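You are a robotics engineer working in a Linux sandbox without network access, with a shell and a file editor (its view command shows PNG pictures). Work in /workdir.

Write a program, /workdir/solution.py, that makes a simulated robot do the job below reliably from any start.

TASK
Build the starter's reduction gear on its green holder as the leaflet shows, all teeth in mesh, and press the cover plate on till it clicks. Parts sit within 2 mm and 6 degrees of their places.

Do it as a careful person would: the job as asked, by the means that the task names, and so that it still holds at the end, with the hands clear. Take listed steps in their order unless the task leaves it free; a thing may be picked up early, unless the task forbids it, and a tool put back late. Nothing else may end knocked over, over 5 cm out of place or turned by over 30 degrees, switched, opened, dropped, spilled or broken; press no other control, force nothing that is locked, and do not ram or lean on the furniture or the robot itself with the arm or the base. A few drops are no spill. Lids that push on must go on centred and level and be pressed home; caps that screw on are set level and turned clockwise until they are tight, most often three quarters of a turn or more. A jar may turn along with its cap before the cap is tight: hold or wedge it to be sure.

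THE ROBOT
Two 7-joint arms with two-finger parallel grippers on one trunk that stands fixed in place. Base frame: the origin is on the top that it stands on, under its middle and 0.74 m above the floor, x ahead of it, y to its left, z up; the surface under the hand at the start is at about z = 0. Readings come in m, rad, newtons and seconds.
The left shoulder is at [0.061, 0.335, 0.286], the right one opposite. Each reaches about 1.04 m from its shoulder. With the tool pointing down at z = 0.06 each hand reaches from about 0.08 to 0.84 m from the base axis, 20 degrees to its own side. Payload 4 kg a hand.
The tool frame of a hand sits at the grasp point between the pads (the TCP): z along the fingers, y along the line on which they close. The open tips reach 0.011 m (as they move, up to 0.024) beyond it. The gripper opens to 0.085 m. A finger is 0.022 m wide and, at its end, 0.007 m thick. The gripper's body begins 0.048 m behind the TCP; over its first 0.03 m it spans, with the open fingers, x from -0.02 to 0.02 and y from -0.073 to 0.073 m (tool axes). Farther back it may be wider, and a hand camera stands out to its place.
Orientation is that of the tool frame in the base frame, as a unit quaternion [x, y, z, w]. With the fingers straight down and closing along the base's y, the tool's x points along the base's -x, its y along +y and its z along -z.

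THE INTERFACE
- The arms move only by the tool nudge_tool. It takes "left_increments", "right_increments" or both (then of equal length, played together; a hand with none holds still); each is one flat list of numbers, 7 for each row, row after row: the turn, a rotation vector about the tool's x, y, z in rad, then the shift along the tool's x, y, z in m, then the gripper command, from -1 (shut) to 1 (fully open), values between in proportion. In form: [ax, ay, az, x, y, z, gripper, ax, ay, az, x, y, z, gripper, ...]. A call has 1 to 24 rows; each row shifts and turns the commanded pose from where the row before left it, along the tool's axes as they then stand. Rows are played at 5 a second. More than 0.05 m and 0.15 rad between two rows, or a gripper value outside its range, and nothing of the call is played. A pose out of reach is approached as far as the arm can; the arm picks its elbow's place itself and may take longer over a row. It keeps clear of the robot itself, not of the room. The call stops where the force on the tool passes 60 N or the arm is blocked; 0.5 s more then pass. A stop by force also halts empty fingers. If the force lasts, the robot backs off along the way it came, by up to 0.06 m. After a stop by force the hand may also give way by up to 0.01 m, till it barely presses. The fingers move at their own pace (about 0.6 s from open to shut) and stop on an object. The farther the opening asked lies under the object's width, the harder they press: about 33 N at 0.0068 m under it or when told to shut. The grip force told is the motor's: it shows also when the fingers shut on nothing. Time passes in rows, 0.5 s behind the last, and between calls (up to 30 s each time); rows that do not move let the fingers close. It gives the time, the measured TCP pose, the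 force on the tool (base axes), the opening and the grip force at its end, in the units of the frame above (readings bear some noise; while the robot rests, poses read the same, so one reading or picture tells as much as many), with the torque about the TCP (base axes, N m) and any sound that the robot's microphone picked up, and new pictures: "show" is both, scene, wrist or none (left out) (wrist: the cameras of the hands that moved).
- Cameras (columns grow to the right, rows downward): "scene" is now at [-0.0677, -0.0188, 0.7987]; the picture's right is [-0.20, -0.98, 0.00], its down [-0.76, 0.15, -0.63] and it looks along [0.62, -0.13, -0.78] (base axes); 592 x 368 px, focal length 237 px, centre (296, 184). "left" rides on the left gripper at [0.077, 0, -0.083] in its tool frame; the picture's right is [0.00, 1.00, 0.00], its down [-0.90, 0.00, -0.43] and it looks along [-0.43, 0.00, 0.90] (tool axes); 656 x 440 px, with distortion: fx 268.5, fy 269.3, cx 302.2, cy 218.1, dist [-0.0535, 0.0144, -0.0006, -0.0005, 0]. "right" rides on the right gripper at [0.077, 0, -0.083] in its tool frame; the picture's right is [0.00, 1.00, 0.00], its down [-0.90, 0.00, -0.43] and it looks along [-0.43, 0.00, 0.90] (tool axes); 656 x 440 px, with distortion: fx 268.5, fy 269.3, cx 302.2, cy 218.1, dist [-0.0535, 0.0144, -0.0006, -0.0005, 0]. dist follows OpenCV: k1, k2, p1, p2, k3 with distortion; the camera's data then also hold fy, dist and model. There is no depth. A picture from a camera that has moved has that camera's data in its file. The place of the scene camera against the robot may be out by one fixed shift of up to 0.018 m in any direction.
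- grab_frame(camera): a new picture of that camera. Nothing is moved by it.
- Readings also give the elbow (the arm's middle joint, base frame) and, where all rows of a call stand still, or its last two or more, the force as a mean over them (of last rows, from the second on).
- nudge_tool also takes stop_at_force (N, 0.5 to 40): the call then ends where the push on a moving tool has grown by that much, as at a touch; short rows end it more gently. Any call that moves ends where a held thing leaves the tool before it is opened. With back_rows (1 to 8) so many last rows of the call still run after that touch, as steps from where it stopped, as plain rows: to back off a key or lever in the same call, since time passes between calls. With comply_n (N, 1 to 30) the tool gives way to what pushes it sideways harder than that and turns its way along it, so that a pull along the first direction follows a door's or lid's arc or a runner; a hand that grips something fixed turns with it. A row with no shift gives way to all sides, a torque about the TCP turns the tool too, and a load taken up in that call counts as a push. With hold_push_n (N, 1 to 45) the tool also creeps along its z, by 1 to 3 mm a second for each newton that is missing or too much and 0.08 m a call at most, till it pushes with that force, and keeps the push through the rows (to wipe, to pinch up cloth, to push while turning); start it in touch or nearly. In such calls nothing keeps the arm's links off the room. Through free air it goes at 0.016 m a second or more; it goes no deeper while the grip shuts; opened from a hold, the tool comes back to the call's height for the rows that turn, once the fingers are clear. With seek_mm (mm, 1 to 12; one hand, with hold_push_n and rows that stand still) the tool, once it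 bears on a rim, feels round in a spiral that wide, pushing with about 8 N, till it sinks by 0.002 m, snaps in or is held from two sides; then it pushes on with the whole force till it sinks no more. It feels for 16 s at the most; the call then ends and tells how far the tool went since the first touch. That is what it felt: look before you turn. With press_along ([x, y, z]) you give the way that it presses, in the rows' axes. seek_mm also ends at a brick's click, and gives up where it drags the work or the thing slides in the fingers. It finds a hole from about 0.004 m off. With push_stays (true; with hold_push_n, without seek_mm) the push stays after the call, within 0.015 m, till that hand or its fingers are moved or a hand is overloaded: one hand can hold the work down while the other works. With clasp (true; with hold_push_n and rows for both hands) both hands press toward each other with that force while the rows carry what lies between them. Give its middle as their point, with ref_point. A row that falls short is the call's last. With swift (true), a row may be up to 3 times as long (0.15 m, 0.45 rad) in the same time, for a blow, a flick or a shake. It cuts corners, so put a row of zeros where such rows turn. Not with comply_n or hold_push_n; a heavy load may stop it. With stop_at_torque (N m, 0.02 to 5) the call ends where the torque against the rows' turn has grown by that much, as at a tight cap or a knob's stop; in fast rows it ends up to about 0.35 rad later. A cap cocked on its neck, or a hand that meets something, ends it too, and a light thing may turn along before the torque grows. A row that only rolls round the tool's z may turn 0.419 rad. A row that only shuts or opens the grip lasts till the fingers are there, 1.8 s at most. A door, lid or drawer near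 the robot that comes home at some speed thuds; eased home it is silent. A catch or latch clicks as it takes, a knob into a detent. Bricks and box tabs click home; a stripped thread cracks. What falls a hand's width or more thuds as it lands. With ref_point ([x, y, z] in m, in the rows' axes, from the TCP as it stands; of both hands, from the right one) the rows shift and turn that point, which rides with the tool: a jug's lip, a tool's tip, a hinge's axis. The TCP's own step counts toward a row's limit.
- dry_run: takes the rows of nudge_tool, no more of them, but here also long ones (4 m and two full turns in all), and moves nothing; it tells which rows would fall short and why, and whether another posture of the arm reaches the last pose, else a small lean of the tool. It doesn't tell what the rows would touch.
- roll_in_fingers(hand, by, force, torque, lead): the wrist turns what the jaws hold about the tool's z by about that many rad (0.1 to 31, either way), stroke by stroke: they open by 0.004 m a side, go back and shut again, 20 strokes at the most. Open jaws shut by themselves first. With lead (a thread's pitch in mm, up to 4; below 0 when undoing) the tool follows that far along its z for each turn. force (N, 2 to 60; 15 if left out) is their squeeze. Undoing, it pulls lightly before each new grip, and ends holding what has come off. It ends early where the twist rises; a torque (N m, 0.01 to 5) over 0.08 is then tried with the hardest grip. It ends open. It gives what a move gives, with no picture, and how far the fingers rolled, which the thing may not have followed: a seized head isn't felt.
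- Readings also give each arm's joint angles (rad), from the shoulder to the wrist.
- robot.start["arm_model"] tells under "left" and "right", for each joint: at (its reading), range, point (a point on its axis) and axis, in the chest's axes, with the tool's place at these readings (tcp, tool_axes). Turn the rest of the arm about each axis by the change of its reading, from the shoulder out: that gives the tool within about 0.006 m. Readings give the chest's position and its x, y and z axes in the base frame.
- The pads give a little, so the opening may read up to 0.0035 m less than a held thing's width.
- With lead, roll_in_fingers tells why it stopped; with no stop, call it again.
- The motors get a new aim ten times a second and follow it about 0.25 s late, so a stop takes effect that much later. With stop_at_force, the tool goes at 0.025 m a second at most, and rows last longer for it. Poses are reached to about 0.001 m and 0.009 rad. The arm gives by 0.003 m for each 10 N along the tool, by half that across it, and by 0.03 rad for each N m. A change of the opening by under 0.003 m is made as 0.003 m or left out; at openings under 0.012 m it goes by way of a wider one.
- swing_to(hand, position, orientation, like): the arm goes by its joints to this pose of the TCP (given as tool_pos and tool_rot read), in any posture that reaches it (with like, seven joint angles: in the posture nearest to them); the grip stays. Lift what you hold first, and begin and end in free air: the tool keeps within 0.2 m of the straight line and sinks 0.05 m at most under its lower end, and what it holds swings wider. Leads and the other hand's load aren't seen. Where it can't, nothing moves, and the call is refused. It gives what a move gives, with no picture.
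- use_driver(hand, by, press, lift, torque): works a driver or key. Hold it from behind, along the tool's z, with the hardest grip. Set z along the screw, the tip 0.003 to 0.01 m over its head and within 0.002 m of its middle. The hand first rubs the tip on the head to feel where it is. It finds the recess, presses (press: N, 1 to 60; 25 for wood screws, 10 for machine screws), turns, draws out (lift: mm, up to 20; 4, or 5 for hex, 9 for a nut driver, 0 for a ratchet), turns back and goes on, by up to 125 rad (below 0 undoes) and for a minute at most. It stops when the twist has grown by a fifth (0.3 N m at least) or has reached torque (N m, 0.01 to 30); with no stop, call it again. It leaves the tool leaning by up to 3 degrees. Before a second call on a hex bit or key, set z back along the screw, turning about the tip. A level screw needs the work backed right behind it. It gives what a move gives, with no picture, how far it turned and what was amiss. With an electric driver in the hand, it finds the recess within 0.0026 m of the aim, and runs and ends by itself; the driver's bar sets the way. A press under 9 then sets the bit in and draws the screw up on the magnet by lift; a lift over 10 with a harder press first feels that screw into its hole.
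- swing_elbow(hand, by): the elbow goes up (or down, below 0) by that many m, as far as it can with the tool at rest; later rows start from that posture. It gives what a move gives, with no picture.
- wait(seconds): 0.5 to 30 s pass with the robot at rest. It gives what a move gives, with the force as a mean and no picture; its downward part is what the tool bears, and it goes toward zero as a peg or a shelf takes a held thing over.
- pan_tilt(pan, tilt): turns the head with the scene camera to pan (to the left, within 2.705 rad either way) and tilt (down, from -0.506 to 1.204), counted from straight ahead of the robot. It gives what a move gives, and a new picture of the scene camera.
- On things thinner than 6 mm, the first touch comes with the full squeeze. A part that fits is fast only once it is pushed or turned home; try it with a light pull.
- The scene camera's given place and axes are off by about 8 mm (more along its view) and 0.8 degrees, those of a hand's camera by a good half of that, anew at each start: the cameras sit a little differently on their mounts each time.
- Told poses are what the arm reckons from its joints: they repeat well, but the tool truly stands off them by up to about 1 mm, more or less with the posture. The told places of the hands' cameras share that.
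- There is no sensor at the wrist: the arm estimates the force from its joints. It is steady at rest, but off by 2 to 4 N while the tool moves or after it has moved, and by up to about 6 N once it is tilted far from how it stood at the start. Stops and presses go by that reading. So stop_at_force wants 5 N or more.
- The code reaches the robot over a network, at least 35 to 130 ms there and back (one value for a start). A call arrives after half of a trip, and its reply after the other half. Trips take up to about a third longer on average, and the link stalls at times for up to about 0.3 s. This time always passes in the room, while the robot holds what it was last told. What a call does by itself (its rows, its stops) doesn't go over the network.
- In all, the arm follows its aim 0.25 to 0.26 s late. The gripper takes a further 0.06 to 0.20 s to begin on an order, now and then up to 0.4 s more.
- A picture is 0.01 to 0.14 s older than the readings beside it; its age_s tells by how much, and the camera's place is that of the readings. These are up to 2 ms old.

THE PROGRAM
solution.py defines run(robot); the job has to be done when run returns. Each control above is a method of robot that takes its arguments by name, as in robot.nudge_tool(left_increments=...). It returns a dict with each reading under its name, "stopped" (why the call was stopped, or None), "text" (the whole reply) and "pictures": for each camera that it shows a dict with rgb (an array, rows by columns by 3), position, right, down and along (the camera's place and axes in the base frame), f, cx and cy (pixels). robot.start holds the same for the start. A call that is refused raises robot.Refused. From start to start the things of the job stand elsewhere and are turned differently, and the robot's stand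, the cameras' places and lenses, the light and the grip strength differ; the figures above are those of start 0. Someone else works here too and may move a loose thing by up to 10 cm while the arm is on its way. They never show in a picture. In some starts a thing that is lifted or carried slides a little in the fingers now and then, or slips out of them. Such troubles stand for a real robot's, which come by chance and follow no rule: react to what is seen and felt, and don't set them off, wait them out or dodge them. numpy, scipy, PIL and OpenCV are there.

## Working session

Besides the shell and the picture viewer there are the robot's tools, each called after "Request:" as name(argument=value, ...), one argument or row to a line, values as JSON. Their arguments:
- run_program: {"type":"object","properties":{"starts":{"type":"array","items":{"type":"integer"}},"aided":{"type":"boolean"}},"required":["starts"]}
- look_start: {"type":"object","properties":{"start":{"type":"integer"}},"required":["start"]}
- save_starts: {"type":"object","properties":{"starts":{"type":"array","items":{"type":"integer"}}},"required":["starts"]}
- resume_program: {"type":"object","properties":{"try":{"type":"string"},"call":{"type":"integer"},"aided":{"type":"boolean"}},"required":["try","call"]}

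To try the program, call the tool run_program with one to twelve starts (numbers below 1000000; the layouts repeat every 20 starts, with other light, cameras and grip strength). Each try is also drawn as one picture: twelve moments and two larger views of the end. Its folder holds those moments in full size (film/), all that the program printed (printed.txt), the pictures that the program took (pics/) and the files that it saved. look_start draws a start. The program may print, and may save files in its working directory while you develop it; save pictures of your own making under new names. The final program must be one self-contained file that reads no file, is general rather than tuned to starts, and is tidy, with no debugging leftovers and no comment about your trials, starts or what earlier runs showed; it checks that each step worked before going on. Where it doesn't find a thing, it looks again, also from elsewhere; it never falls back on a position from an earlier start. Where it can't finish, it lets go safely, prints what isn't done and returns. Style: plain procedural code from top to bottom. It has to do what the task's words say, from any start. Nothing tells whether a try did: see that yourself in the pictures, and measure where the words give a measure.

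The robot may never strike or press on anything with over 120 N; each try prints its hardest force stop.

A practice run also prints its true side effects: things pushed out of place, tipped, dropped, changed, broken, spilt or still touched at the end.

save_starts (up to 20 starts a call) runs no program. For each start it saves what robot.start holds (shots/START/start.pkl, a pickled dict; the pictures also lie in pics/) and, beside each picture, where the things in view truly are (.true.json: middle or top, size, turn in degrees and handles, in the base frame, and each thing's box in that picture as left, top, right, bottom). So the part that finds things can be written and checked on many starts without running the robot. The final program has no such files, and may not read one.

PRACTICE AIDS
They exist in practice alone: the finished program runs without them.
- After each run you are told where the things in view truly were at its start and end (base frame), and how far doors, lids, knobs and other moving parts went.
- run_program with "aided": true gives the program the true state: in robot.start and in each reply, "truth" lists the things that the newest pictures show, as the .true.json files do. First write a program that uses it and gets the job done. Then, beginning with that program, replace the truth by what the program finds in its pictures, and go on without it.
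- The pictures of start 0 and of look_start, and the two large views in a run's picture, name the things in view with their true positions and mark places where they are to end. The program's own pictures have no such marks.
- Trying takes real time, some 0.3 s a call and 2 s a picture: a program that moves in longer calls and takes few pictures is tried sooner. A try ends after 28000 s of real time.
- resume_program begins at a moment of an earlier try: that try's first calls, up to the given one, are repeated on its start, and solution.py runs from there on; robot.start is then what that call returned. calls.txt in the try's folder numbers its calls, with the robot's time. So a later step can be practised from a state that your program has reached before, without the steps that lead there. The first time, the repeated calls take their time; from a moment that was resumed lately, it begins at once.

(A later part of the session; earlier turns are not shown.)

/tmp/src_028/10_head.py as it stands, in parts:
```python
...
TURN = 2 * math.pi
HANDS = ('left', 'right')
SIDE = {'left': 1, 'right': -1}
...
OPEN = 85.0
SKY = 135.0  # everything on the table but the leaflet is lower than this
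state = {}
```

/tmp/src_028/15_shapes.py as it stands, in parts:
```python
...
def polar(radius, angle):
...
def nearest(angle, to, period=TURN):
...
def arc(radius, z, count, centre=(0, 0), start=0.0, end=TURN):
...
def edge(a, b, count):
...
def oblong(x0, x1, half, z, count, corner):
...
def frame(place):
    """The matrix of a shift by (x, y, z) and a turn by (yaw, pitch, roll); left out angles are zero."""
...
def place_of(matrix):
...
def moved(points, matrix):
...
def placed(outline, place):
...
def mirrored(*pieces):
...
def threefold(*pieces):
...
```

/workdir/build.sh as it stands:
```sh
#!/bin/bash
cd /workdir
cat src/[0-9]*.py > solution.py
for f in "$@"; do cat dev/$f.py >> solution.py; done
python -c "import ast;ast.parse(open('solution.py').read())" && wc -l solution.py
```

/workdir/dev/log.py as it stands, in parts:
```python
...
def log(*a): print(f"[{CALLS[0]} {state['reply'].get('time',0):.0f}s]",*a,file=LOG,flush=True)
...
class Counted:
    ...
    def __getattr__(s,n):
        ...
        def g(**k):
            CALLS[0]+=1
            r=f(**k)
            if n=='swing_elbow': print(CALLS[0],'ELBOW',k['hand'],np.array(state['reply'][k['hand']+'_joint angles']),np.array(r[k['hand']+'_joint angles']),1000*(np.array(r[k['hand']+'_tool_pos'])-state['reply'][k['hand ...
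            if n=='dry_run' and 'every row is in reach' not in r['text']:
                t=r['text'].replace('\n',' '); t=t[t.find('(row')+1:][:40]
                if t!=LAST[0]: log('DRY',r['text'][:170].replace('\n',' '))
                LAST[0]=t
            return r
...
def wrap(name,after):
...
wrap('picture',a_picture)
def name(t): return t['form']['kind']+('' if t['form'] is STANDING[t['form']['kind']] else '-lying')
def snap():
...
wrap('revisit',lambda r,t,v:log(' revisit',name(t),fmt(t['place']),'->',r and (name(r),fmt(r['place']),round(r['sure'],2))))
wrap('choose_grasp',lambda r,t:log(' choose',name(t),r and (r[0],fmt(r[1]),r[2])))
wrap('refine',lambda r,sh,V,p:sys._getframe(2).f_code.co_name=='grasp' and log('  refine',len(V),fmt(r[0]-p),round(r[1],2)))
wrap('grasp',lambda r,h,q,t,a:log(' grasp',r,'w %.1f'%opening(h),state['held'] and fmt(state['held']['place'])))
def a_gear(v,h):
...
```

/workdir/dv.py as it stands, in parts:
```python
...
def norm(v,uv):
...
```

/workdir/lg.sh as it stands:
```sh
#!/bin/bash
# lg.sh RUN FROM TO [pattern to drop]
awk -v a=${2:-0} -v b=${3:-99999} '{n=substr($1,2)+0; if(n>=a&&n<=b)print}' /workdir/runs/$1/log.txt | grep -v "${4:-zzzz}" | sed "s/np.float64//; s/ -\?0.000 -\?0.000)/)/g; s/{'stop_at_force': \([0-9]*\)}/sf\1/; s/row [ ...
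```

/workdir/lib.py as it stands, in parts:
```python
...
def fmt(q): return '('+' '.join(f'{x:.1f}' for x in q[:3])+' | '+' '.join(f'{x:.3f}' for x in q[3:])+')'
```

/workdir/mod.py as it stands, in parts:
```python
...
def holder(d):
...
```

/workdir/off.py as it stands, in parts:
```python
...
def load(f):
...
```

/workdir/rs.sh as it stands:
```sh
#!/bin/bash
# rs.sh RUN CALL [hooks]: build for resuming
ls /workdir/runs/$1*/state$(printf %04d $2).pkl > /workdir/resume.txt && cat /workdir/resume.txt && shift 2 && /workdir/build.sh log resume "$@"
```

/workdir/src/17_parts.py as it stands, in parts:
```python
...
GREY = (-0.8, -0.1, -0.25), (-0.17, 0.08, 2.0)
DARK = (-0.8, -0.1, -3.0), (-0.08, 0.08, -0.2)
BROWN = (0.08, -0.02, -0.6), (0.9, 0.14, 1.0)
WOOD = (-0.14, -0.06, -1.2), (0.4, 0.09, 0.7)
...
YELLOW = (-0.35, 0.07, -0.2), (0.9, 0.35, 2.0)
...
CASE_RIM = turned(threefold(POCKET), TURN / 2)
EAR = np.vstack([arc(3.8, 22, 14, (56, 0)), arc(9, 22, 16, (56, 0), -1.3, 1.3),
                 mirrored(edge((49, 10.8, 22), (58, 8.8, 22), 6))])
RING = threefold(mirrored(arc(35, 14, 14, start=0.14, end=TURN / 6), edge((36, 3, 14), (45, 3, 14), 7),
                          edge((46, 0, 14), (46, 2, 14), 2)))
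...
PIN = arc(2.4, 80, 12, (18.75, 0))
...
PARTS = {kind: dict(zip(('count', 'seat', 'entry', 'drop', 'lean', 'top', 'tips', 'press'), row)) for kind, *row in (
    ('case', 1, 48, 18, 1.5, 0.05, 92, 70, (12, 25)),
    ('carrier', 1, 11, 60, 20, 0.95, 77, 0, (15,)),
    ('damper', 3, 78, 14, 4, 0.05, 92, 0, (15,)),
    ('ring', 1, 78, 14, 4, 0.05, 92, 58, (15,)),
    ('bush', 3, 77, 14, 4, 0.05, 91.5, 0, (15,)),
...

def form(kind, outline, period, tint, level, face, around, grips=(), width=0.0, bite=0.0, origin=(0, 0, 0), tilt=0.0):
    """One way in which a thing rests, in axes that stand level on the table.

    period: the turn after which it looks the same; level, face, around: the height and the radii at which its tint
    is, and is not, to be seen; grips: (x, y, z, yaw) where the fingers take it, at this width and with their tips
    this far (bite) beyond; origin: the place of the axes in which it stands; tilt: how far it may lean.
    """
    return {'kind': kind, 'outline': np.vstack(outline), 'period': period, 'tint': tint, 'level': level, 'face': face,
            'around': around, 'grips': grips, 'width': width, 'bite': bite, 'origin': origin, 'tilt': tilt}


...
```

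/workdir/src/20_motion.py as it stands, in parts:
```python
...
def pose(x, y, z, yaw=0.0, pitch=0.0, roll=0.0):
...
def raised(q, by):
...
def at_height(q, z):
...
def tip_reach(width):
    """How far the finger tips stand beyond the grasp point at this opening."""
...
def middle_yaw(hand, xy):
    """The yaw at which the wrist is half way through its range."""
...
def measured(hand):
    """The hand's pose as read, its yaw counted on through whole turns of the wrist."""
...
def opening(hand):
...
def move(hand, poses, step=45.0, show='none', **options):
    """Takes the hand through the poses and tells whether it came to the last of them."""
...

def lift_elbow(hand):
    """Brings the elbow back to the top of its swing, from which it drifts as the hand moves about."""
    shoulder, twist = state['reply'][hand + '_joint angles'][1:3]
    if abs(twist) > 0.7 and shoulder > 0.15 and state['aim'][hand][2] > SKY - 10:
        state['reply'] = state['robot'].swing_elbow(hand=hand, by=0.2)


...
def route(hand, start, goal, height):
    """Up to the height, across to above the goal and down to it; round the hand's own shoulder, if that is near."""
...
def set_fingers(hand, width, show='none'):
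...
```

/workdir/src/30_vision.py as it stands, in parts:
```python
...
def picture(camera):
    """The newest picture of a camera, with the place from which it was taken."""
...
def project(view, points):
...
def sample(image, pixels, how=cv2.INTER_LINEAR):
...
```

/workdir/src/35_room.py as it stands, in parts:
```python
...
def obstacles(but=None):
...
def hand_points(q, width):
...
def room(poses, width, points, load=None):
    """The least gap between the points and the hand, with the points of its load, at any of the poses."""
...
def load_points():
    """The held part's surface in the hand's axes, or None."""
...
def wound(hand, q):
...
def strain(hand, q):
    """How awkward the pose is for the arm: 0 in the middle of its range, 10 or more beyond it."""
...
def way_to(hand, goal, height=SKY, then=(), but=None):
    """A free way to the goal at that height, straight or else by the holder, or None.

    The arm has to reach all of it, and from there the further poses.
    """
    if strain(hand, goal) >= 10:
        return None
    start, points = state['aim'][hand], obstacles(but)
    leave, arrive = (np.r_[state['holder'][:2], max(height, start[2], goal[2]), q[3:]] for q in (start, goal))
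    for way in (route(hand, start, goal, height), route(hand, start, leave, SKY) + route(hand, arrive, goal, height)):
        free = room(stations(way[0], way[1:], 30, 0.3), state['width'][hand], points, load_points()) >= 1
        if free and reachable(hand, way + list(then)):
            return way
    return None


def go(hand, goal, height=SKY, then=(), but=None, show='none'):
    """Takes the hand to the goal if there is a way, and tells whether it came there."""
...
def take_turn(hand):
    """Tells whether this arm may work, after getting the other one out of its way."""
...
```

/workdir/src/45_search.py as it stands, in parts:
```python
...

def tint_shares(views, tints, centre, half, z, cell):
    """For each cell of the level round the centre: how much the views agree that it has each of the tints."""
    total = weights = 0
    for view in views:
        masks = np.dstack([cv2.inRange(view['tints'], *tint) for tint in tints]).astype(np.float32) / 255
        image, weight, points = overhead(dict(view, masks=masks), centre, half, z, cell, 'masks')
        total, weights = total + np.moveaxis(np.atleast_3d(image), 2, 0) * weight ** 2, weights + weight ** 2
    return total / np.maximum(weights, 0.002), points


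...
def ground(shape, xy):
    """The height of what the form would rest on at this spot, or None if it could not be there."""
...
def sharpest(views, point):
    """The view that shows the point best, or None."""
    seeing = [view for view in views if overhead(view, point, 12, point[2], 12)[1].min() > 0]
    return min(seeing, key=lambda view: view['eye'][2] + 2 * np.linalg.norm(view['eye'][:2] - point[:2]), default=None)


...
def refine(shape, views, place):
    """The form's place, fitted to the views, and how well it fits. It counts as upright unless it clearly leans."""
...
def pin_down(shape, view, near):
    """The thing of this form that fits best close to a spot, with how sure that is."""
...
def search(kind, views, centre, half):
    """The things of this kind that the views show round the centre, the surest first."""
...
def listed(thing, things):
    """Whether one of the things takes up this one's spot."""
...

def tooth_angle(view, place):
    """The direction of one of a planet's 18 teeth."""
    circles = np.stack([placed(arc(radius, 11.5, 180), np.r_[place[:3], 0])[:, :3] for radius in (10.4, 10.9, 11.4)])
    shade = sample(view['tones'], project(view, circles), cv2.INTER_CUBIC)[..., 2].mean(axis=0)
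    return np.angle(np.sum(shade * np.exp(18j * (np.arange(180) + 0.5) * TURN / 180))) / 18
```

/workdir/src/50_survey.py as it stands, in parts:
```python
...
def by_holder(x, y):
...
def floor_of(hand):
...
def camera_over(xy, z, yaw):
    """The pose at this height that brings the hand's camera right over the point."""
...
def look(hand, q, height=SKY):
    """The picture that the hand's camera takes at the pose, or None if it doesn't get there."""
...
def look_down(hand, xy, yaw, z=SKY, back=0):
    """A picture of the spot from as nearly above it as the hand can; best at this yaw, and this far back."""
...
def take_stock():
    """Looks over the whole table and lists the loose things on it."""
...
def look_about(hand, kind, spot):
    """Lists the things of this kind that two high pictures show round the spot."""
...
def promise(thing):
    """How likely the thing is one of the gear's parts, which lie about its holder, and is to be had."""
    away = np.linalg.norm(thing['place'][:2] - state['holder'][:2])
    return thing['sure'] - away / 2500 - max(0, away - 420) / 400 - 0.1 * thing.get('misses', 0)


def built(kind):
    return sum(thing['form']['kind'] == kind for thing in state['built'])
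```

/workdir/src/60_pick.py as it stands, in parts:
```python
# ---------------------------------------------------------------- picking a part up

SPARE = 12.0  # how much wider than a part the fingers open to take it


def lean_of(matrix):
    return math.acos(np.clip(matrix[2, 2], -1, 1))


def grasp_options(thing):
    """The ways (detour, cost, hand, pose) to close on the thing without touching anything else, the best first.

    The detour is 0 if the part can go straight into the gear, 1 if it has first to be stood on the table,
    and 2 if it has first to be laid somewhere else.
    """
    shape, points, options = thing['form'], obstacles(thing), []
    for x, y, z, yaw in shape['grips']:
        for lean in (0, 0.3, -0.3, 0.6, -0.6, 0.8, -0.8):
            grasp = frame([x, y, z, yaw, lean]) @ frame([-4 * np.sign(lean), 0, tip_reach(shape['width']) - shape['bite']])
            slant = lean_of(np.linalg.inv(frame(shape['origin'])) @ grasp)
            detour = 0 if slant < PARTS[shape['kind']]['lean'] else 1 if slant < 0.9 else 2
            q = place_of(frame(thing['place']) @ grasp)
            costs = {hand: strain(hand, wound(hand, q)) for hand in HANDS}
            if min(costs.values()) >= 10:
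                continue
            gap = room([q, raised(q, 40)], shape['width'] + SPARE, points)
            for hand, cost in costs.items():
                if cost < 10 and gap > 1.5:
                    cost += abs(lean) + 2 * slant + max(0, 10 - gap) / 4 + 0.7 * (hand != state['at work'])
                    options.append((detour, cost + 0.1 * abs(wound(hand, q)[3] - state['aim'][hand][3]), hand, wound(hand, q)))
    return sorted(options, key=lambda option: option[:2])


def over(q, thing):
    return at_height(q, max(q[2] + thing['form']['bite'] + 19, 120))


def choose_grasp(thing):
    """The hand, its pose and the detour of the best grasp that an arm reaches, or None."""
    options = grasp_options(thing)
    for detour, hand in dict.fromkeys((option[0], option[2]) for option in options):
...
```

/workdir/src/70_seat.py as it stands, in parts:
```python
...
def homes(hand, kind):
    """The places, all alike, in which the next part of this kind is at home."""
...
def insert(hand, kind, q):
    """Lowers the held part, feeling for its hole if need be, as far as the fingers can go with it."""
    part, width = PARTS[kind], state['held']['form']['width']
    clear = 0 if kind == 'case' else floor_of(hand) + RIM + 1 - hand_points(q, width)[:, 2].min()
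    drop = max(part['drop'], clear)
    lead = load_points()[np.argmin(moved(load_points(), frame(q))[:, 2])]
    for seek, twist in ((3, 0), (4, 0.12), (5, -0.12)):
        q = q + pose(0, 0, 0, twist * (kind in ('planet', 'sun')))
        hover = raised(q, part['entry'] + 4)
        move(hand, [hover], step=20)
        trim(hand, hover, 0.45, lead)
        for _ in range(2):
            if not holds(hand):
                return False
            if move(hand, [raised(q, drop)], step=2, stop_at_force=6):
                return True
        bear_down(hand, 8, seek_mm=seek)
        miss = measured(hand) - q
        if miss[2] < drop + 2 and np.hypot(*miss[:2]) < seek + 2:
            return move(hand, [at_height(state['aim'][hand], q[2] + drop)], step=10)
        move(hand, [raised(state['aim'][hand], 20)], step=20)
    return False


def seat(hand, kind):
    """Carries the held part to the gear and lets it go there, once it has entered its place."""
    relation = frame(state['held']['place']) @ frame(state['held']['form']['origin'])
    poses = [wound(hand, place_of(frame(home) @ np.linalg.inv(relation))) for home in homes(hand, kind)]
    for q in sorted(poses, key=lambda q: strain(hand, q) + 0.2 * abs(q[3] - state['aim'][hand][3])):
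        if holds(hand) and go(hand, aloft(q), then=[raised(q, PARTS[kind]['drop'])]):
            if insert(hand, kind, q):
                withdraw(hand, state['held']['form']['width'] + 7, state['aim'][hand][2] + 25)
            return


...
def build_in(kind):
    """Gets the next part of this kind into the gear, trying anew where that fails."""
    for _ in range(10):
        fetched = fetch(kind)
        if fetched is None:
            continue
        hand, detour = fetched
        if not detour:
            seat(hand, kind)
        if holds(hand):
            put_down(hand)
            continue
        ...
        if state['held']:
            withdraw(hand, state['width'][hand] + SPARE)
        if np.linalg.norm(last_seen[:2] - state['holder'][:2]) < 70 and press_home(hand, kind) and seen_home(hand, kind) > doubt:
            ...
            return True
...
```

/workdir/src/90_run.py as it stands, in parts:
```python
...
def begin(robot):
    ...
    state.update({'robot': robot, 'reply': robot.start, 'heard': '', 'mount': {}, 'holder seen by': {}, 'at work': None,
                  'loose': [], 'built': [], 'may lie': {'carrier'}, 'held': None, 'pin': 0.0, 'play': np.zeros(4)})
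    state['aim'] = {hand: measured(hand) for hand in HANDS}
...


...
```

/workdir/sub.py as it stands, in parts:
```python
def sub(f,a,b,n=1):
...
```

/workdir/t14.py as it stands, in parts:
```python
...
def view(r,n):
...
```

```bash
cd /workdir && cp -r src src_029 && cat > ed1.py <<'E'
from sub import sub
import re
s=open('src/17_parts.py').read()
i=s.index('def form(')
s=s[:i]+'''def form(kind, outline, period, tint, level, face, around, grips, origin=(0, 0, 0), tilt=0.0):
    """One way in which a thing rests, in axes that stand level on the table.

    period: the turn after which it looks the same; level, face, around: the height and the radii at which its tint
    is, and is not, to be seen; grips: (x, y, z, yaw, width, bite), where and how wide the fingers take it and how
    far their tips reach beyond; origin: the place of the axes in which it stands; tilt: how far it may lean.
    """
    return {'kind': kind, 'outline': np.vstack(outline), 'period': period, 'tint': tint, 'level': level, 'face': face,
            'around': around, 'grips': grips, 'origin': origin, 'tilt': tilt}


def all_round(z, width, bite, count=18):
    return [(0, 0, z, k * TURN / count, width, bite) for k in range(count)]


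def sides(x, z, width, bite):
    return [(x, 0, z, yaw, width, bite) for yaw in (0, TURN / 2)]


def ends(x, z, width, bite):
    return [(x, 0, z, yaw, width, bite) for yaw in (TURN / 4, -TURN / 4)]


WALL_GRIPS = [(*polar(37.8, k * TURN / 3 + by), 44, k * TURN / 3 + by + side * TURN / 4, 8.0, 11)
              for k in range(3) for by in (-0.3, 0, 0.3) for side in (-1, 1)]
CARRIER_LIES = (-49, 0, 5.7, 0, 1.25)
# A damper with its slot out of sight rests on its head or on an end. A quarter turn lays either of them flat.
BLANK_DAMPER = form('damper', [oblong(-4, 4, 7.5, 15, 8, 0.8)], TURN / 2, DARK, 13, (1, 3), 15,
                    sides(0, 14, 15.2, 6.5) + ends(0, 14, 8.2, 6.5), (0, 0, 14.5, 0, 0, TURN / 2))
FORMS = [
    form('case', [CASE_RIM, EAR, arc(14, 22, 30)], TURN, GREY, 44, (24, 38.5), 70, WALL_GRIPS),
    form('carrier', [arc(25.6, 66, 70), arc(3.3, 66, 12), threefold(PIN)], TURN / 3, GREY, 66, (10, 22), 36,
         all_round(63, 51.6, 4.5), tilt=0.1),
    form('carrier', [mirrored(edge((-47, 6, 6.3), (2, 6, 22.5), 14)), edge((-49.5, -4, 11), (-49.5, 4, 11), 6),
                     placed(np.vstack([arc(25.7, 60, 24, start=1.4, end=4.9), arc(25.7, 66, 44),
                                       mirrored(edge((0, 26, 60.5), (0, 26, 65.5), 9))]), CARRIER_LIES)],
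         TURN, GREY, 22, (1, 4), 62, sides(10.8, 25.6, 51.6, 8), CARRIER_LIES),
    form('damper', [oblong(-4, 4, 8, 14, 8, 0.8)], TURN / 2, DARK, 12, (1, 3), 15,
         ends(0, 14, 8.2, 5.5) + sides(0, 14, 16.2, 5.5)),
    form('damper', [mirrored(edge((-7, 0, 8), (-7, 7, 8), 5), edge((-6, 8, 8), (6, 8, 8), 8),
                             edge((-2, 3, 8), (5, 3, 8), 6), edge((7, 4.5, 8), (7, 7.5, 8), 3),
                             edge((-3, 0, 8), (-3, 2, 8), 2))],
         TURN, DARK, 7, (5.5,), 16, sides(0, 8, 16.2, 5) + ends(0, 8, 14.2, 5), (-7, 0, 4, 0, TURN / 4)),
    BLANK_DAMPER,
    form('ring', [RING], TURN / 3, GREY, 14, (32,), 19, all_round(14, 70.3, 5.5, 6)),
    form('bush', [arc(5.2, 11.5, 28), arc(2.7, 12, 16)], 0, BROWN, 11, (4.4,), 10, all_round(12, 11.0, 4.8)),
    form('bush', [mirrored(edge((-5, 5.2, 5.5), (5, 5.2, 5.5), 10), edge((-6, 0, 10), (-6, 4, 10), 4),
                           edge((6, 0, 10), (6, 4, 10), 4))],
         TURN / 2, BROWN, 8, (2, 4), 13, sides(1, 8, 11.0, 5) + ends(0, 8, 12.0, 4), (-6, 0, 5.5, 0, TURN / 4)),
    form('planet', [arc(5.25, 12, 36)], 0, GREY, 12, (7.5, 9.5), 18, all_round(12, 24.3, 4.8)),
    form('planet', [mirrored(edge((-4, 12.3, 12.3), (4, 12.3, 12.3), 6), edge((-6, 0, 22), (-6, 10, 19), 9),
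                             edge((6, 0, 22), (6, 10, 19), 9))],
         TURN / 2, METAL, 20, (2, 4.5), 19, sides(3, 13, 24.3, 3) + ends(0, 20, 12.0, 5), (-6, 0, 12.3, 0, TURN / 4)),
    form('sun', [arc(4.4, 101, 24), arc(6, 100, 36)], 0, GREY, 101, (2, 4), 15, all_round(101, 11.7, 16)),
    form('sun', [mirrored(edge((-2, 5.4, 8.2), (19, 5.4, 6), 14), edge((-16, 8.3, 9.7), (-5, 8.3, 8.5), 8),
                          edge((-3.2, 0, 16), (-3.2, 6, 14), 4),
                          edge((-16.5, 3.5, 15), (-16.5, 8, 13), 4), edge((21.4, 0, 11), (21.4, 3.5, 10), 4))],
         TURN, METAL, 12, (2, 4), 28, sides(9, 8.5, 11.7, 5) + ends(0.4, 8.5, 42.0, 4), (-79.6, 0, 16.3, 0, 1.675)),
    form('cover', [arc(42, 3, 80), arc(8, 13, 24)], 0, YELLOW, 4, (22, 36), 50, all_round(13, 32.0, 7.5))]
STANDING = {shape['kind']: shape for shape in reversed(FORMS)}


'''
s=s.replace("BROWN = (0.08","METAL = DARK[0], GREY[1]\nBROWN = (0.08")
open('src/17_parts.py','w').write(s)

sub('20','''def lift_elbow(hand):
    """Brings the elbow back to the top of its swing, from which it drifts as the hand moves about."""
    shoulder, twist = state['reply'][hand + '_joint angles'][1:3]
    if abs(twist) > 0.7 and shoulder > 0.15 and state['aim'][hand][2] > SKY - 10:
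        state['reply'] = state['robot'].swing_elbow(hand=hand, by=0.2)
''','''def ease_arm(hand):
    """Undoes what the arm's posture does as the hand moves about: the elbow sinks, or the upper arm turns over."""
    reply, joints = state['reply'], np.array(state['reply'][hand + '_joint angles'])
    unwound = np.r_[joints[:3] * [1, -1, 1] - math.copysign(math.pi, joints[2]) * np.array([1, 0, 1]), joints[3:]]
    if state['aim'][hand][2] < SKY - 10:
        return
    if abs(joints[2]) > 1.7 and abs(joints[1]) < 0.62 and abs(unwound[0]) < 2.6:
        try:
            state['reply'] = state['robot'].swing_to(hand=hand, position=reply[hand + '_tool_pos'],
                                                     orientation=reply[hand + '_tool_rot'], like=unwound.tolist())
            state['aim'][hand] = measured(hand)
        except state['robot'].Refused:
            return
    elif 0.7 < abs(joints[2]) < 1.7 and joints[1] > 0.15:
        state['reply'] = state['robot'].swing_elbow(hand=hand, by=0.2)
''')
sub('35','lift_elbow(hand)','ease_arm(hand)')
sub('35','''    """A free way to the goal at that height, straight or else by the holder, or None.
''','''    """A free way to the goal at that height: straight, by the holder, or after a step toward the holder. Or None.
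''')
sub('35','''    for way in (route(hand, start, goal, height), route(hand, start, leave, SKY) + route(hand, arrive, goal, height)):
''','''    for way in (route(hand, start, goal, height), route(hand, start, leave, SKY) + route(hand, arrive, goal, height),
                [start] + route(hand, start + pose(*(0.25 * (leave - start)[:2]), 0), goal, height)):
''')

sub('45','''def tint_shares(''','''def hidden(view, points):
    """Which of the points lie low down behind the block or the gear, as the view sees them."""
    def sight_line_at(z):
        return points + (view['eye'] - points) * (z - points[..., 2:]) / (view['eye'][2] - points[..., 2:])

    behind = np.linalg.norm(sight_line_at(75)[..., :2] - state['holder'][:2], axis=-1) < 45
    if 'block' in state:
        behind |= (np.abs(moved(sight_line_at(63), np.linalg.inv(frame(state['block'])))[..., :2]) < (68, 33)).all(axis=-1)
    return behind & (points[..., 2] < 50)


def tint_shares(''')
sub('45','''        total, weights = total + np.moveaxis(np.atleast_3d(image), 2, 0) * weight ** 2, weights + weight ** 2
''','''        weight = (weight * np.float32([1, 0.2])[hidden(view, points).astype(int)]) ** 2
        total, weights = total + np.moveaxis(np.atleast_3d(image), 2, 0) * weight, weights + weight
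''')
sub('45','''    return min(seeing, key=lambda view: view['eye'][2] + 2 * np.linalg.norm(view['eye'][:2] - point[:2]), default=None)
''','''    about = point + arc(10, 0, 6)[:, :3]
    return min(seeing, default=None, key=lambda view: view['eye'][2] + 2 * np.linalg.norm(view['eye'][:2] - point[:2])
               + 600 * hidden(view, about).mean())
''')
sub('45','''def tooth_angle(''','''def shows_slot(view, place):
    """Whether a damper, seen from above, is darker in its middle than at its two ends."""
    light = [sample(view['tints'], project(view, placed(edge((-2, y, 14), (2, y, 14), 5), place)[:, :3]))[:, 2].mean()
             for y in (-6, -1.5, 0, 1.5, 6)]
    return min(light[0], light[4]) - min(light[1:4]) > 0.11


def tooth_angle(''')
sub('50','''    away = np.linalg.norm(thing['place'][:2] - state['holder'][:2])
    return thing['sure'] - away / 2500 - max(0, away - 420) / 400 - 0.1 * thing.get('misses', 0)
''','''    away = np.linalg.norm(thing['place'][:2] - state['holder'][:2])
    misses = sum(kind == thing['form']['kind'] and np.linalg.norm(spot[:2] - thing['place'][:2]) < 15
                 for kind, spot in state['misses'])
    return thing['sure'] - away / 2500 - max(0, away - 420) / 400 - 0.15 * misses
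''')
sub('90',"'loose': [], 'built': [],","'loose': [], 'built': [], 'misses': [],")

open('src/60_pick.py','w').write('''# ---------------------------------------------------------------- picking a part up

# How the fingers can come at a grip: their lean, their shift to the side and how much wider than the part they open.
APPROACHES = [(0, 0, 12)] + [(side * lean, -side * 4, 12) for lean in (0.3, 0.6, 0.8) for side in (1, -1)]
CRAMPED = [(lean, shift, 5) for lean, shift, _ in APPROACHES] + [(0, 7, 5), (0, -7, 5)]


def lean_of(matrix):
    return math.acos(np.clip(matrix[2, 2], -1, 1))


def rests(shape, relation):
    """The forms in which a part can be set down, if it is held so; the most useful first.

    Each comes with its rank and with its place in the hand's axes.
    """
    kind = shape['kind']
    standing = [relation @ frame(shape['origin']) @ frame([0, 0, 0, turn]) for turn in (0, STANDING[kind]['period'])]
    forms = [(rank, rest, own @ np.linalg.inv(frame(rest['origin'])))
             for rank, rest in enumerate(rest for rest in FORMS if rest['kind'] == kind) for own in standing]
    return [option for option in forms if lean_of(option[2]) < 0.9]


def grasp_options(thing):
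    """The ways to close on the thing without touching anything else, the best first.

    The detour is 0 if the part can go straight into the gear, 1 if it has first to be stood on the table,
    and more if it has first to be laid down in another way.
    """
    shape, points, options = thing['form'], obstacles(thing), []
    for x, y, z, yaw, width, bite in shape['grips']:
        for lean, shift, spare in APPROACHES + (CRAMPED if shape['around'] < 30 else []):
            depth = min(bite, (z - 1.6 - 7.5 * math.sin(abs(lean))) / math.cos(lean))
            grasp = frame([x, y, z, yaw, lean]) @ frame([shift, 0, tip_reach(width) - depth])
            q = place_of(frame(thing['place']) @ grasp)
            costs = {hand: strain(hand, wound(hand, q)) for hand in HANDS}
            gap = room([q, raised(q, 40)], width + spare, points) if min(costs.values()) < 10 else 0
            if gap < 1.2:
                continue
            slant = lean_of(np.linalg.inv(frame(shape['origin'])) @ grasp)
            detour = 0 if slant < PARTS[shape['kind']]['lean'] else 1 + rests(shape, np.linalg.inv(grasp))[0][0]
            for hand in (hand for hand in HANDS if costs[hand] < 10):
                cost = (costs[hand] + abs(lean) + 2 * slant + max(0, 10 - gap) / 4 + (12 - spare) / 3 + width / 8
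                        + 0.7 * (hand != state['at work']) + 0.1 * abs(wound(hand, q)[3] - state['aim'][hand][3]))
                options.append({'detour': detour, 'cost': cost, 'hand': hand, 'pose': wound(hand, q), 'width': width,
                                'open': width + spare, 'hover': raised(wound(hand, q), max(depth, 2) + 14)})
    return sorted(options, key=lambda plan: (plan['detour'], plan['cost']))


def over(plan):
    return at_height(plan['pose'], max(plan['hover'][2] + 5, 120))


def choose_grasp(thing):
    """The best of the ways to take the thing that an arm reaches, or None."""
    options = grasp_options(thing)
    for detour, hand in dict.fromkeys((plan['detour'], plan['hand']) for plan in options):
        plans = [plan for plan in options if plan['detour'] == detour and plan['hand'] == hand]
        for plan in plans[:16] if take_turn(hand) else ():
            state['width'][hand] = plan['open']
            if way_to(hand, over(plan), then=[plan['pose']], but=thing):
                return plan
    return None


def revisit(thing, view):
    """Strikes the thing off the list, and lists it anew if the close picture shows it there or near by."""
    state['loose'] = [other for other in state['loose'] if other is not thing]
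    if view is None:
        return None
    kind, near = thing['form']['kind'], thing['place'][:2]
    seen = pin_down(thing['form'], view, np.r_[near, ground(thing['form'], near) or 0])
    if seen['sure'] < 0.7:
        found = [seen] + search(kind, [view], near, 130)
        seen = max(found, key=lambda seen: seen['sure'] - 0.2 * (np.linalg.norm(seen['place'][:2] - near) > 20))
    if seen['sure'] < 0.55 or promise(seen) < 0.2:
        return None
    if seen['form'] is STANDING['planet']:
        seen['place'][3] = tooth_angle(view, seen['place'])
    if seen['form'] is STANDING['damper'] or seen['form'] is BLANK_DAMPER:
        seen['form'] = STANDING['damper'] if shows_slot(view, seen['place']) else BLANK_DAMPER
    state['loose'] = [other for other in state['loose'] if not listed(other, [seen])] + [seen]
    return seen


def holds(hand):
    return state['held'] is not None and abs(opening(hand) - state['held']['width']) < 2


def withdraw(hand, width, z=SKY):
    """Opens the fingers this far and draws them straight up."""
    set_fingers(hand, width)
    state['held'] = None
    move(hand, [at_height(state['aim'][hand], max(z, state['aim'][hand][2] + 20))], step=25)


def aloft(q):
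    """The pose, at the height at which the held part passes over the gear."""
    return at_height(q, max(SKY, (125 if built('sun') else 110) + q[2] - moved(load_points(), frame(q))[:, 2].min()))


def grasp(plan, thing, above):
    """Comes down over the thing, makes sure that it still lies there, closes on it and lifts it."""
    shape, hand, q = thing['form'], plan['hand'], plan['pose']
    relation = np.linalg.inv(frame(thing['place'])) @ frame(q)
    state['width'][hand] = plan['open']
    if not (go(hand, over(plan), then=[q], but=thing)
            and move(hand, [plan['hover']], step=15, show='wrist', stop_at_force=12)):
        return withdraw(hand, plan['open'])
    close = picture(hand)
    place, sure = refine(shape, [close], thing['place'])
    if sure < 0.4 or np.abs(place_of(frame(place) @ relation) - q)[:2].max() > 3:
        return withdraw(hand, plan['open'])
    thing['place'], _ = refine(shape, [above, close], thing['place'])
    target = place_of(frame(thing['place']) @ relation)
    q = np.r_[target[:3], nearest(target[3], q[3]), target[4:]]
    move(hand, [at_height(q, plan['hover'][2]), q], step=5, stop_at_force=9)
    if measured(hand)[2] > q[2] + 2.5:
        return withdraw(hand, plan['open'])
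    set_fingers(hand, max(0.0, plan['width'] - 8))
    miss = place_of(np.linalg.inv(frame(measured(hand))) @ frame(q))
    state['held'] = {'form': shape, 'width': plan['width'],
                     'place': place_of(frame(miss * pose(1, 0, 1, 0, 1, 0)) @ np.linalg.inv(relation))}
    if not holds(hand):
        return withdraw(hand, plan['open'])
    state['loose'] = [other for other in state['loose'] if other is not thing]
    move(hand, [raised(q, 8)], step=4)
    move(hand, [aloft(q)], step=25)


def fetch(kind):
    """Finds a part of this kind and lifts it. Gives the way in which it was taken, or None."""
    if not any(thing['form']['kind'] == kind and promise(thing) > 0.3 for thing in state['loose']):
        state['may lie'].add(kind)
        take_stock()
    thing = max((thing for thing in state['loose'] if thing['form']['kind'] == kind), key=promise, default=None)
    if thing is None:
        return None
    plan = choose_grasp(thing)
    for _ in range(4):
        hand = state['at work']
        state['width'][hand] = OPEN
        above = look_down(hand, thing['place'], (plan['pose'] if plan else state['aim'][hand])[3])
        expected, thing = thing['place'], revisit(thing, above)
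        if thing is None:
            state['misses'].append((kind, expected))
            return look_about(hand, kind, expected)
        plan = choose_grasp(thing)
        if plan and plan['hand'] == hand and np.linalg.norm(thing['place'][:2] - expected[:2]) < 25:
            grasp(plan, thing, above)
            if state['held']:
                return plan
    state['misses'].append((kind, thing['place']))
    return None


def put_down(hand):
    """Sets the held part on a free patch of the table, standing if the hand can lean so far."""
    held, points, floor, options = state['held'], obstacles(), floor_of(hand), []
    move(hand, [aloft(state['aim'][hand])], step=25)
    spots = [by_holder(x, y) for x in range(-190, 101, 35) for y in range(-280, 281, 35)]
    gaps = [np.linalg.norm(points[points[:, 2] < SKY, :2] - xy, axis=1).min() for xy in spots]
    size = np.abs(held['form']['outline'][:, :2]).max()
    for rank, shape, relation in rests(held['form'], frame(held['place'])):
        for xy, gap in zip(spots, gaps):
            for yaw in np.arange(0, TURN, TURN / 8) if gap > size + 25 else ():
                q = wound(hand, place_of(frame([*xy, floor, yaw]) @ np.linalg.inv(relation)))
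                foot = moved(load_points(), frame(q))[:, 2].min()
                fall = max(0, foot + 2.5 - hand_points(q, held['width'])[:, 2].min())
                cost = strain(hand, q) + strain(hand, wound(hand, pose(*xy, 30))) + max(0, size + 80 - gap) / 30
                cost += 5 * rank + max(0, fall - 8) + 0.2 * abs(q[3] - state['aim'][hand][3])
                options.append((cost, raised(q, floor - foot + fall), shape, pose(*xy, floor, yaw)))
    for _, q, shape, place in sorted(options, key=lambda option: option[0])[:40]:
        if holds(hand) and room([q], held['width'] + 12, points) > 3 and go(hand, raised(q, 30), aloft(q)[2], then=[q]):
            state['loose'].append({'form': shape, 'place': place, 'sure': 1.0})
            break
    else:
        q = raised(state['aim'][hand], floor - moved(load_points(), frame(state['aim'][hand]))[:, 2].min())
    if holds(hand) and move(hand, [raised(q, 6)], step=10, stop_at_force=9):
        move(hand, [raised(q, -1)], step=2, stop_at_force=6)
    withdraw(hand, held['width'] + 12)


''')
sub('70',"part, width = PARTS[kind], state['held']['form']['width']","part, width = PARTS[kind], state['held']['width']")
sub('70',"withdraw(hand, state['held']['form']['width'] + 7,","withdraw(hand, state['held']['width'] + 7,")
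sub('70','''        fetched = fetch(kind)
        if fetched is None:
            continue
        hand, detour = fetched
        if not detour:
''','''        plan = fetch(kind)
        if plan is None:
            continue
        hand = plan['hand']
        if not plan['detour']:
''')
sub('70',"withdraw(hand, state['width'][hand] + SPARE)","withdraw(hand, plan['open'])")
sub('dev/log.py',"r and (r[0],fmt(r[1]),r[2])))","r and (r['hand'],fmt(r['pose']),r['detour'],r['width'],r['open'])))")
sub('dev/log.py',"wrap('grasp',lambda r,h,q,t,a:log(' grasp',r,'w %.1f'%opening(h),","wrap('grasp',lambda r,p,t,a:log(' grasp',r,'w %.1f'%opening(p['hand']),")
sub('dev/log.py',"if n=='swing_elbow': print(CALLS[0],'ELBOW',","if n in('swing_elbow','swing_to'): print(CALLS[0],'ELBOW',n,")
sub('dev/log.py',"else '-lying')","else '-blank' if t['form'] is BLANK_DAMPER else '-lying')")
E
python ed1.py && ./build.sh log && python - <<'E'
from lib import *
state.update(holder=np.array([307,10,-0.6,0.]))
for f in FORMS:
    for g in f['grips'][:1]+f['grips'][-1:]:
        for lean in (0,0.8,-0.8):
            gr=frame([*g[:4],lean])
            print(f['kind'],FORMS.index(f),np.round(g[3:],1),lean,[r[0] for r in rests(f,np.linalg.inv(gr))],end=' | ')
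        print()
E
```

```text
1398 solution.py
case 0 [-1.9  8.  11. ] 0 [0, 0] | case 0 [-1.9  8.  11. ] 0.8 [0, 0] | case 0 [-1.9  8.  11. ] -0.8 [0, 0] | 
case 0 [ 6.1  8.  11. ] 0 [0, 0] | case 0 [ 6.1  8.  11. ] 0.8 [0, 0] | case 0 [ 6.1  8.  11. ] -0.8 [0, 0] | 
carrier 1 [ 0.  51.6  4.5] 0 [0, 0] | carrier 1 [ 0.  51.6  4.5] 0.8 [0, 0] | carrier 1 [ 0.  51.6  4.5] -0.8 [0, 0, 1] | 
carrier 1 [ 5.9 51.6  4.5] 0 [0, 0] | carrier 1 [ 5.9 51.6  4.5] 0.8 [0, 0, 1] | carrier 1 [ 5.9 51.6  4.5] -0.8 [0, 0, 1] | Traceback (most recent call last):
  File "<stdin>", line 7, in <module>
ValueError: operands could not be broadcast together with shapes (118,6) (120,6) 
```

```bash
cd /workdir && ls shots | tr '\n' ' '; cat > dev/ongear.py <<'E'

import glob as _g
KEY={'case':'gear case','carrier':'planet carrier','damper':'gear damper','ring':'ring gear','bush':'planet bush','planet':'planet gear','sun':'sun gear','cover':'cover plate'}
STAGE={0:('planet',0),10:('bush',0),11:('damper',0),13:('planet',1),15:('bush',1),16:('damper',1),19:('cover',0),2:('sun',0),6:('ring',0),18:('carrier',0),1:('case',0),8:('planet',2)}
def which_start():
    me=state['robot'].start
    for f in _g.glob('/workdir/shots/*/start.pkl'):
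        d=pickle.load(open(f,'rb'))
        if np.allclose(d['left_tool_pos']+d['right_tool_pos'],me['left_tool_pos']+me['right_tool_pos'],atol=5e-4): return int(f.split('/')[-2])
def _truth(v,kind):
    t=v.get('truth') or []
    if isinstance(t,dict): t=[x for l in t.values() for x in (l['things'] if isinstance(l,dict) else l)]
    return [x for x in t if x['name']==KEY[kind] and np.linalg.norm(np.array(x['centre'][:2])*1000-state['holder'][:2])<75 and x['centre'][2]>0.04]
def reference(hand,poses): return [look(hand,q) for q in poses]
def afterwards(hand,poses): return [look(hand,q) for q in poses]
_build_in=build_in
def build_in(kind):
    s=which_start(); rng=np.random.default_rng(s)
    if (kind,built(kind))!=STAGE.get(s): return _build_in(kind)
    on=0; drops=0
    for k in range(14):
        h0=state['at work']; state['width'][h0]=OPEN; y=middle_yaw(h0,state['holder'])-SIDE[h0]*0.8
        poses=[camera_over(state['holder'][:2]-polar(b,y+t),z,y+t) for b,t,z in ((28,0,150),(75,0,150),(55,SIDE[h0]*1.6,150))]
        ref=reference(h0,poses)
        plan=fetch(kind)
        if not plan: continue
        hand=plan['hand']
        if plan['detour']: put_down(hand); continue
        relation=frame(state['held']['place'])@frame(state['held']['form']['origin'])
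        q=min((wound(hand,place_of(frame(home)@np.linalg.inv(relation))) for home in homes(hand,kind)),key=lambda q:strain(hand,q))
        off=polar(rng.uniform(4,28),rng.uniform(0,TURN))
        if kind=='damper': off=off+0.4*(state['holder'][:2]-q[:2])
        q=q+pose(*off,0,rng.uniform(-0.3,0.3))
        if not go(hand,aloft(q)) or not holds(hand):
            withdraw(hand,OPEN); look_about(hand,kind,state['aim'][hand]); continue
        withdraw(hand,plan['width']+6); drops+=1
        take_turn(h0); state['width'][h0]=OPEN
        aft=afterwards(h0,poses)
        before,after=_truth(ref[0],kind),_truth(aft[0],kind)
        log('DROP',kind,off,'ref',[v and v['n'] for v in ref],'aft',[v and v['n'] for v in aft],len(before),[(x['centre'],x['tilt']) for x in after]); snap()
        if len(after)>len(before): on+=1
        else: look_about(h0,kind,state['holder'])
        if on>=PARTS[kind]['count']-built(kind) or drops>=5: break
    return False
E
python - <<'E'
import pickle,glob
print(sorted((int(f.split('/')[-2]),pickle.load(open(f,'rb'))['left_tool_pos']) for f in glob.glob('/workdir/shots/*/start.pkl')))
E
./build.sh log ongear
```

```text
0 1 10 11 12 13 14 15 16 17 18 19 2 3 4 5 6 7 8 9 [(0, [0.4523, 0.084, 0.2743]), (1, [0.4406, 0.1311, 0.3373]), (2, [0.4406, 0.1319, 0.2731]), (3, [0.4309, 0.3912, 0.3754]), (4, [0.4379, 0.1402, 0.3402]), (5, [0.4353, 0.1485, 0.3137]), (6, [0.4442, 0.1191, 0.2834]), (7, [0.4509, 0.0903, 0.299]), (8, [0.3631, 0.0987, 0.3461]), (9, [0.3667, 0.0837, 0.3563]), (10, [0.3682, 0.078, 0.3801]), (11, [0.5039, 0.3275, 0.313]), (12, [0.3677, 0.0828, 0.3621]), (13, [0.3829, 0.255, 0.3309]), (14, [0.4127, 0.2026, 0.3673]), (15, [0.4232, 0.1804, 0.375]), (16, [0.4472, 0.3097, 0.3098]), (17, [0.4358, 0.1472, 0.2939]), (18, [0.42, 0.1872, 0.2997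]), (19, [0.4379, 0.3207, 0.2814])]
1442 solution.py
```

```bash
cd /workdir && cat dev/stop.py; cat > dev/stop.py <<'E'

_bi=build_in; _left=[int(open('/workdir/stop.txt').read())]
def build_in(kind):
    if not _left[0]: return False
    _left[0]-=1
    return _bi(kind)
E
echo 1 > stop.txt; ./rs.sh 029_start2 106 stop
```

```text
_put=put_down
def put_down(hand):
    raise SystemExit
/workdir/runs/029_start2/state0106.pkl
1412 solution.py
```

Request:
resume_program(
  try="029_start2",
  call=106,
  aided=true,
)

```text
start 2: the program ran to its end; ended at 278 s after 27 calls; force stops 0; side effects: none; picture: runs/030_start2/film.png
truly, at the start (base frame, m): gear case middle [0.2, 0.2, 0.022], turned 123.0 degrees; planet carrier middle [0.432, 0.046, 0.04], turned -109.0 degrees; ring gear middle [0.305, 0.353, 0.007], turned -180.0 degrees; sun gear middle [0.418, 0.166, 0.08], turned -55.0 degrees; planet bush middle [0.204, -0.233, 0.006], turned -29.0 degrees; planet gear middle [0.054, -0.067, 0.006], turned 136.0 degrees; planet bush middle [0.21, 0.013, 0.006], turned 5.0 degrees; planet gear middle [0.094, -0.184, 0.006], turned 122.0 degrees; gear damper middle [0.275, 0.103, 0.007], turned -57.0 degrees; planet gear middle [0.309, -0.2, 0.006], turned 85.0 degrees; cover plate middle [0.41, -0.168, 0.007], turned -71.0 degrees; wooden shaft block middle [0.395, 0.198, 0.032], turned -55.0 degrees; gear leaflet middle [0.581, 0.001, 0.133], turned -89.0 degrees; end cover middle [0.412, 0.485, 0.024], turned -100.0 degrees
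truly, at the end (base frame, m): gear case middle [0.314, 0.01, 0.07], turned -90.0 degrees; planet carrier middle [0.307, 0.01, 0.051], turned -94.0 degrees; ring gear middle [0.305, 0.353, 0.007], turned -180.0 degrees; sun gear middle [0.418, 0.166, 0.08], turned -55.0 degrees; planet gear middle [0.054, -0.067, 0.006], turned 136.0 degrees; planet gear middle [0.094, -0.184, 0.006], turned 122.0 degrees; gear damper middle [0.264, 0.01, 0.085], turned -180.0 degrees; planet gear middle [0.309, -0.2, 0.006], turned 85.0 degrees; cover plate middle [0.41, -0.168, 0.007], turned -71.0 degrees; large bearing middle [0.297, 0.675, 0.006], turned -90.0 degrees; small bearing middle [0.302, 0.61, 0.004], turned -90.0 degrees; brush box middle [0.3, 0.538, 0.01], turned -75.0 degrees; terminal bush middle [0.247, 0.49, 0.012], turned -90.0 degrees; orange t-shirt middle [0.292, -0.895, 0.002], its own corners (two of the hem, then the upper outer ends) [[0.053, -1.269, 0.002], [0.55, -1.256, 0.002], [0.649, -0.703, 0.001], [-0.075, -0.722, 0.001]], the middle of its top edge [0.283, -0.582, 0.002], 100% lying open; small rectifier middle [0.414, 0.627, 0.01], turned -80.0 degrees; blue regulator middle [0.302, 0.47, 0.01], turned -102.0 degrees
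Not done, still to be built in: damper, damper, ring, bush, bush, bush, planet, planet, planet, sun, cover
```

```bash
cd /workdir && W=150 ./lg.sh 030_start2 0 999 "refine"; grep ELBOW runs/030_start2/joints.txt; ./build.sh log ongear
```

```text
[107] choose damper (right, (275.6 102.9 31.5 | -0.995), 0, 16.2, 28.2)
[109] revisit damper (275.6 102.9 -1.4 | 2.146) -> (damper, (275.0 103.5 -1.4 | 2.138), (0.8))
[110] choose damper (right, (275.0 103.5 31.5 | -1.003), 0, 16.2, 28.2)
[113] move grasp r (274.8 103.7 51.0 | -1.006 0.004 0.003) e (-0.2 0.2 -0.0 | -0.003 0.004 0.003) F [-1.1, 0.8, 1.3] w 28.0 sf12  
[114] move grasp r (274.9 103.5 31.3 | -0.997 0.001 0.002) e (0.1 0.0 0.0 | 0.004 0.001 0.002) F [0.3, 0.4, 3.0] w 28.0 sf9  
[117] grasp None w 16.0 (0.1 -0.0 -32.9 | 3.142 0.001 0.000)
[121] move insert r (264.2 10.3 116.4 | -3.150 0.006 0.002) e (0.3 0.0 0.4 | -0.001 0.005 0.002) F [-0.8, 0.8, 1.6] w 16.0 sf6  
[121] insert True (0.3 0.0 7.0 | -0.001 0.005 0.002)
[125] move press_home r (263.9 10.3 126.8 | -3.150 -0.004 0.006) e (0.0 0.0 0.0 | -0.000 -0.004 0.006) F [0.2, 1.3, 1.0] w 0.0 sf8  
[126] move press_home r (264.1 10.9 115.2 | -3.148 -0.000 -0.006) e (0.2 0.6 4.4 | 0.002 -0.000 -0.006) F [-0.4, -0.5, 2.1] w 0.0 sf7  TOUCH
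[128] press True
[130] gear [-0.09  0.07  0.   -0.  ] pin -0.030 damper mark 2.58 seen 1.00 absent damper 0.51
[130] BUILT damper True real 351
[132] move go r (267.7 -660.7 212.8 | -3.230 0.004 -0.000) e (0.2 -0.4 2.8 | 0.001 0.004 -0.000) F [0.1, 0.4, 2.3] w 85.1 {}  
1442 solution.py
```

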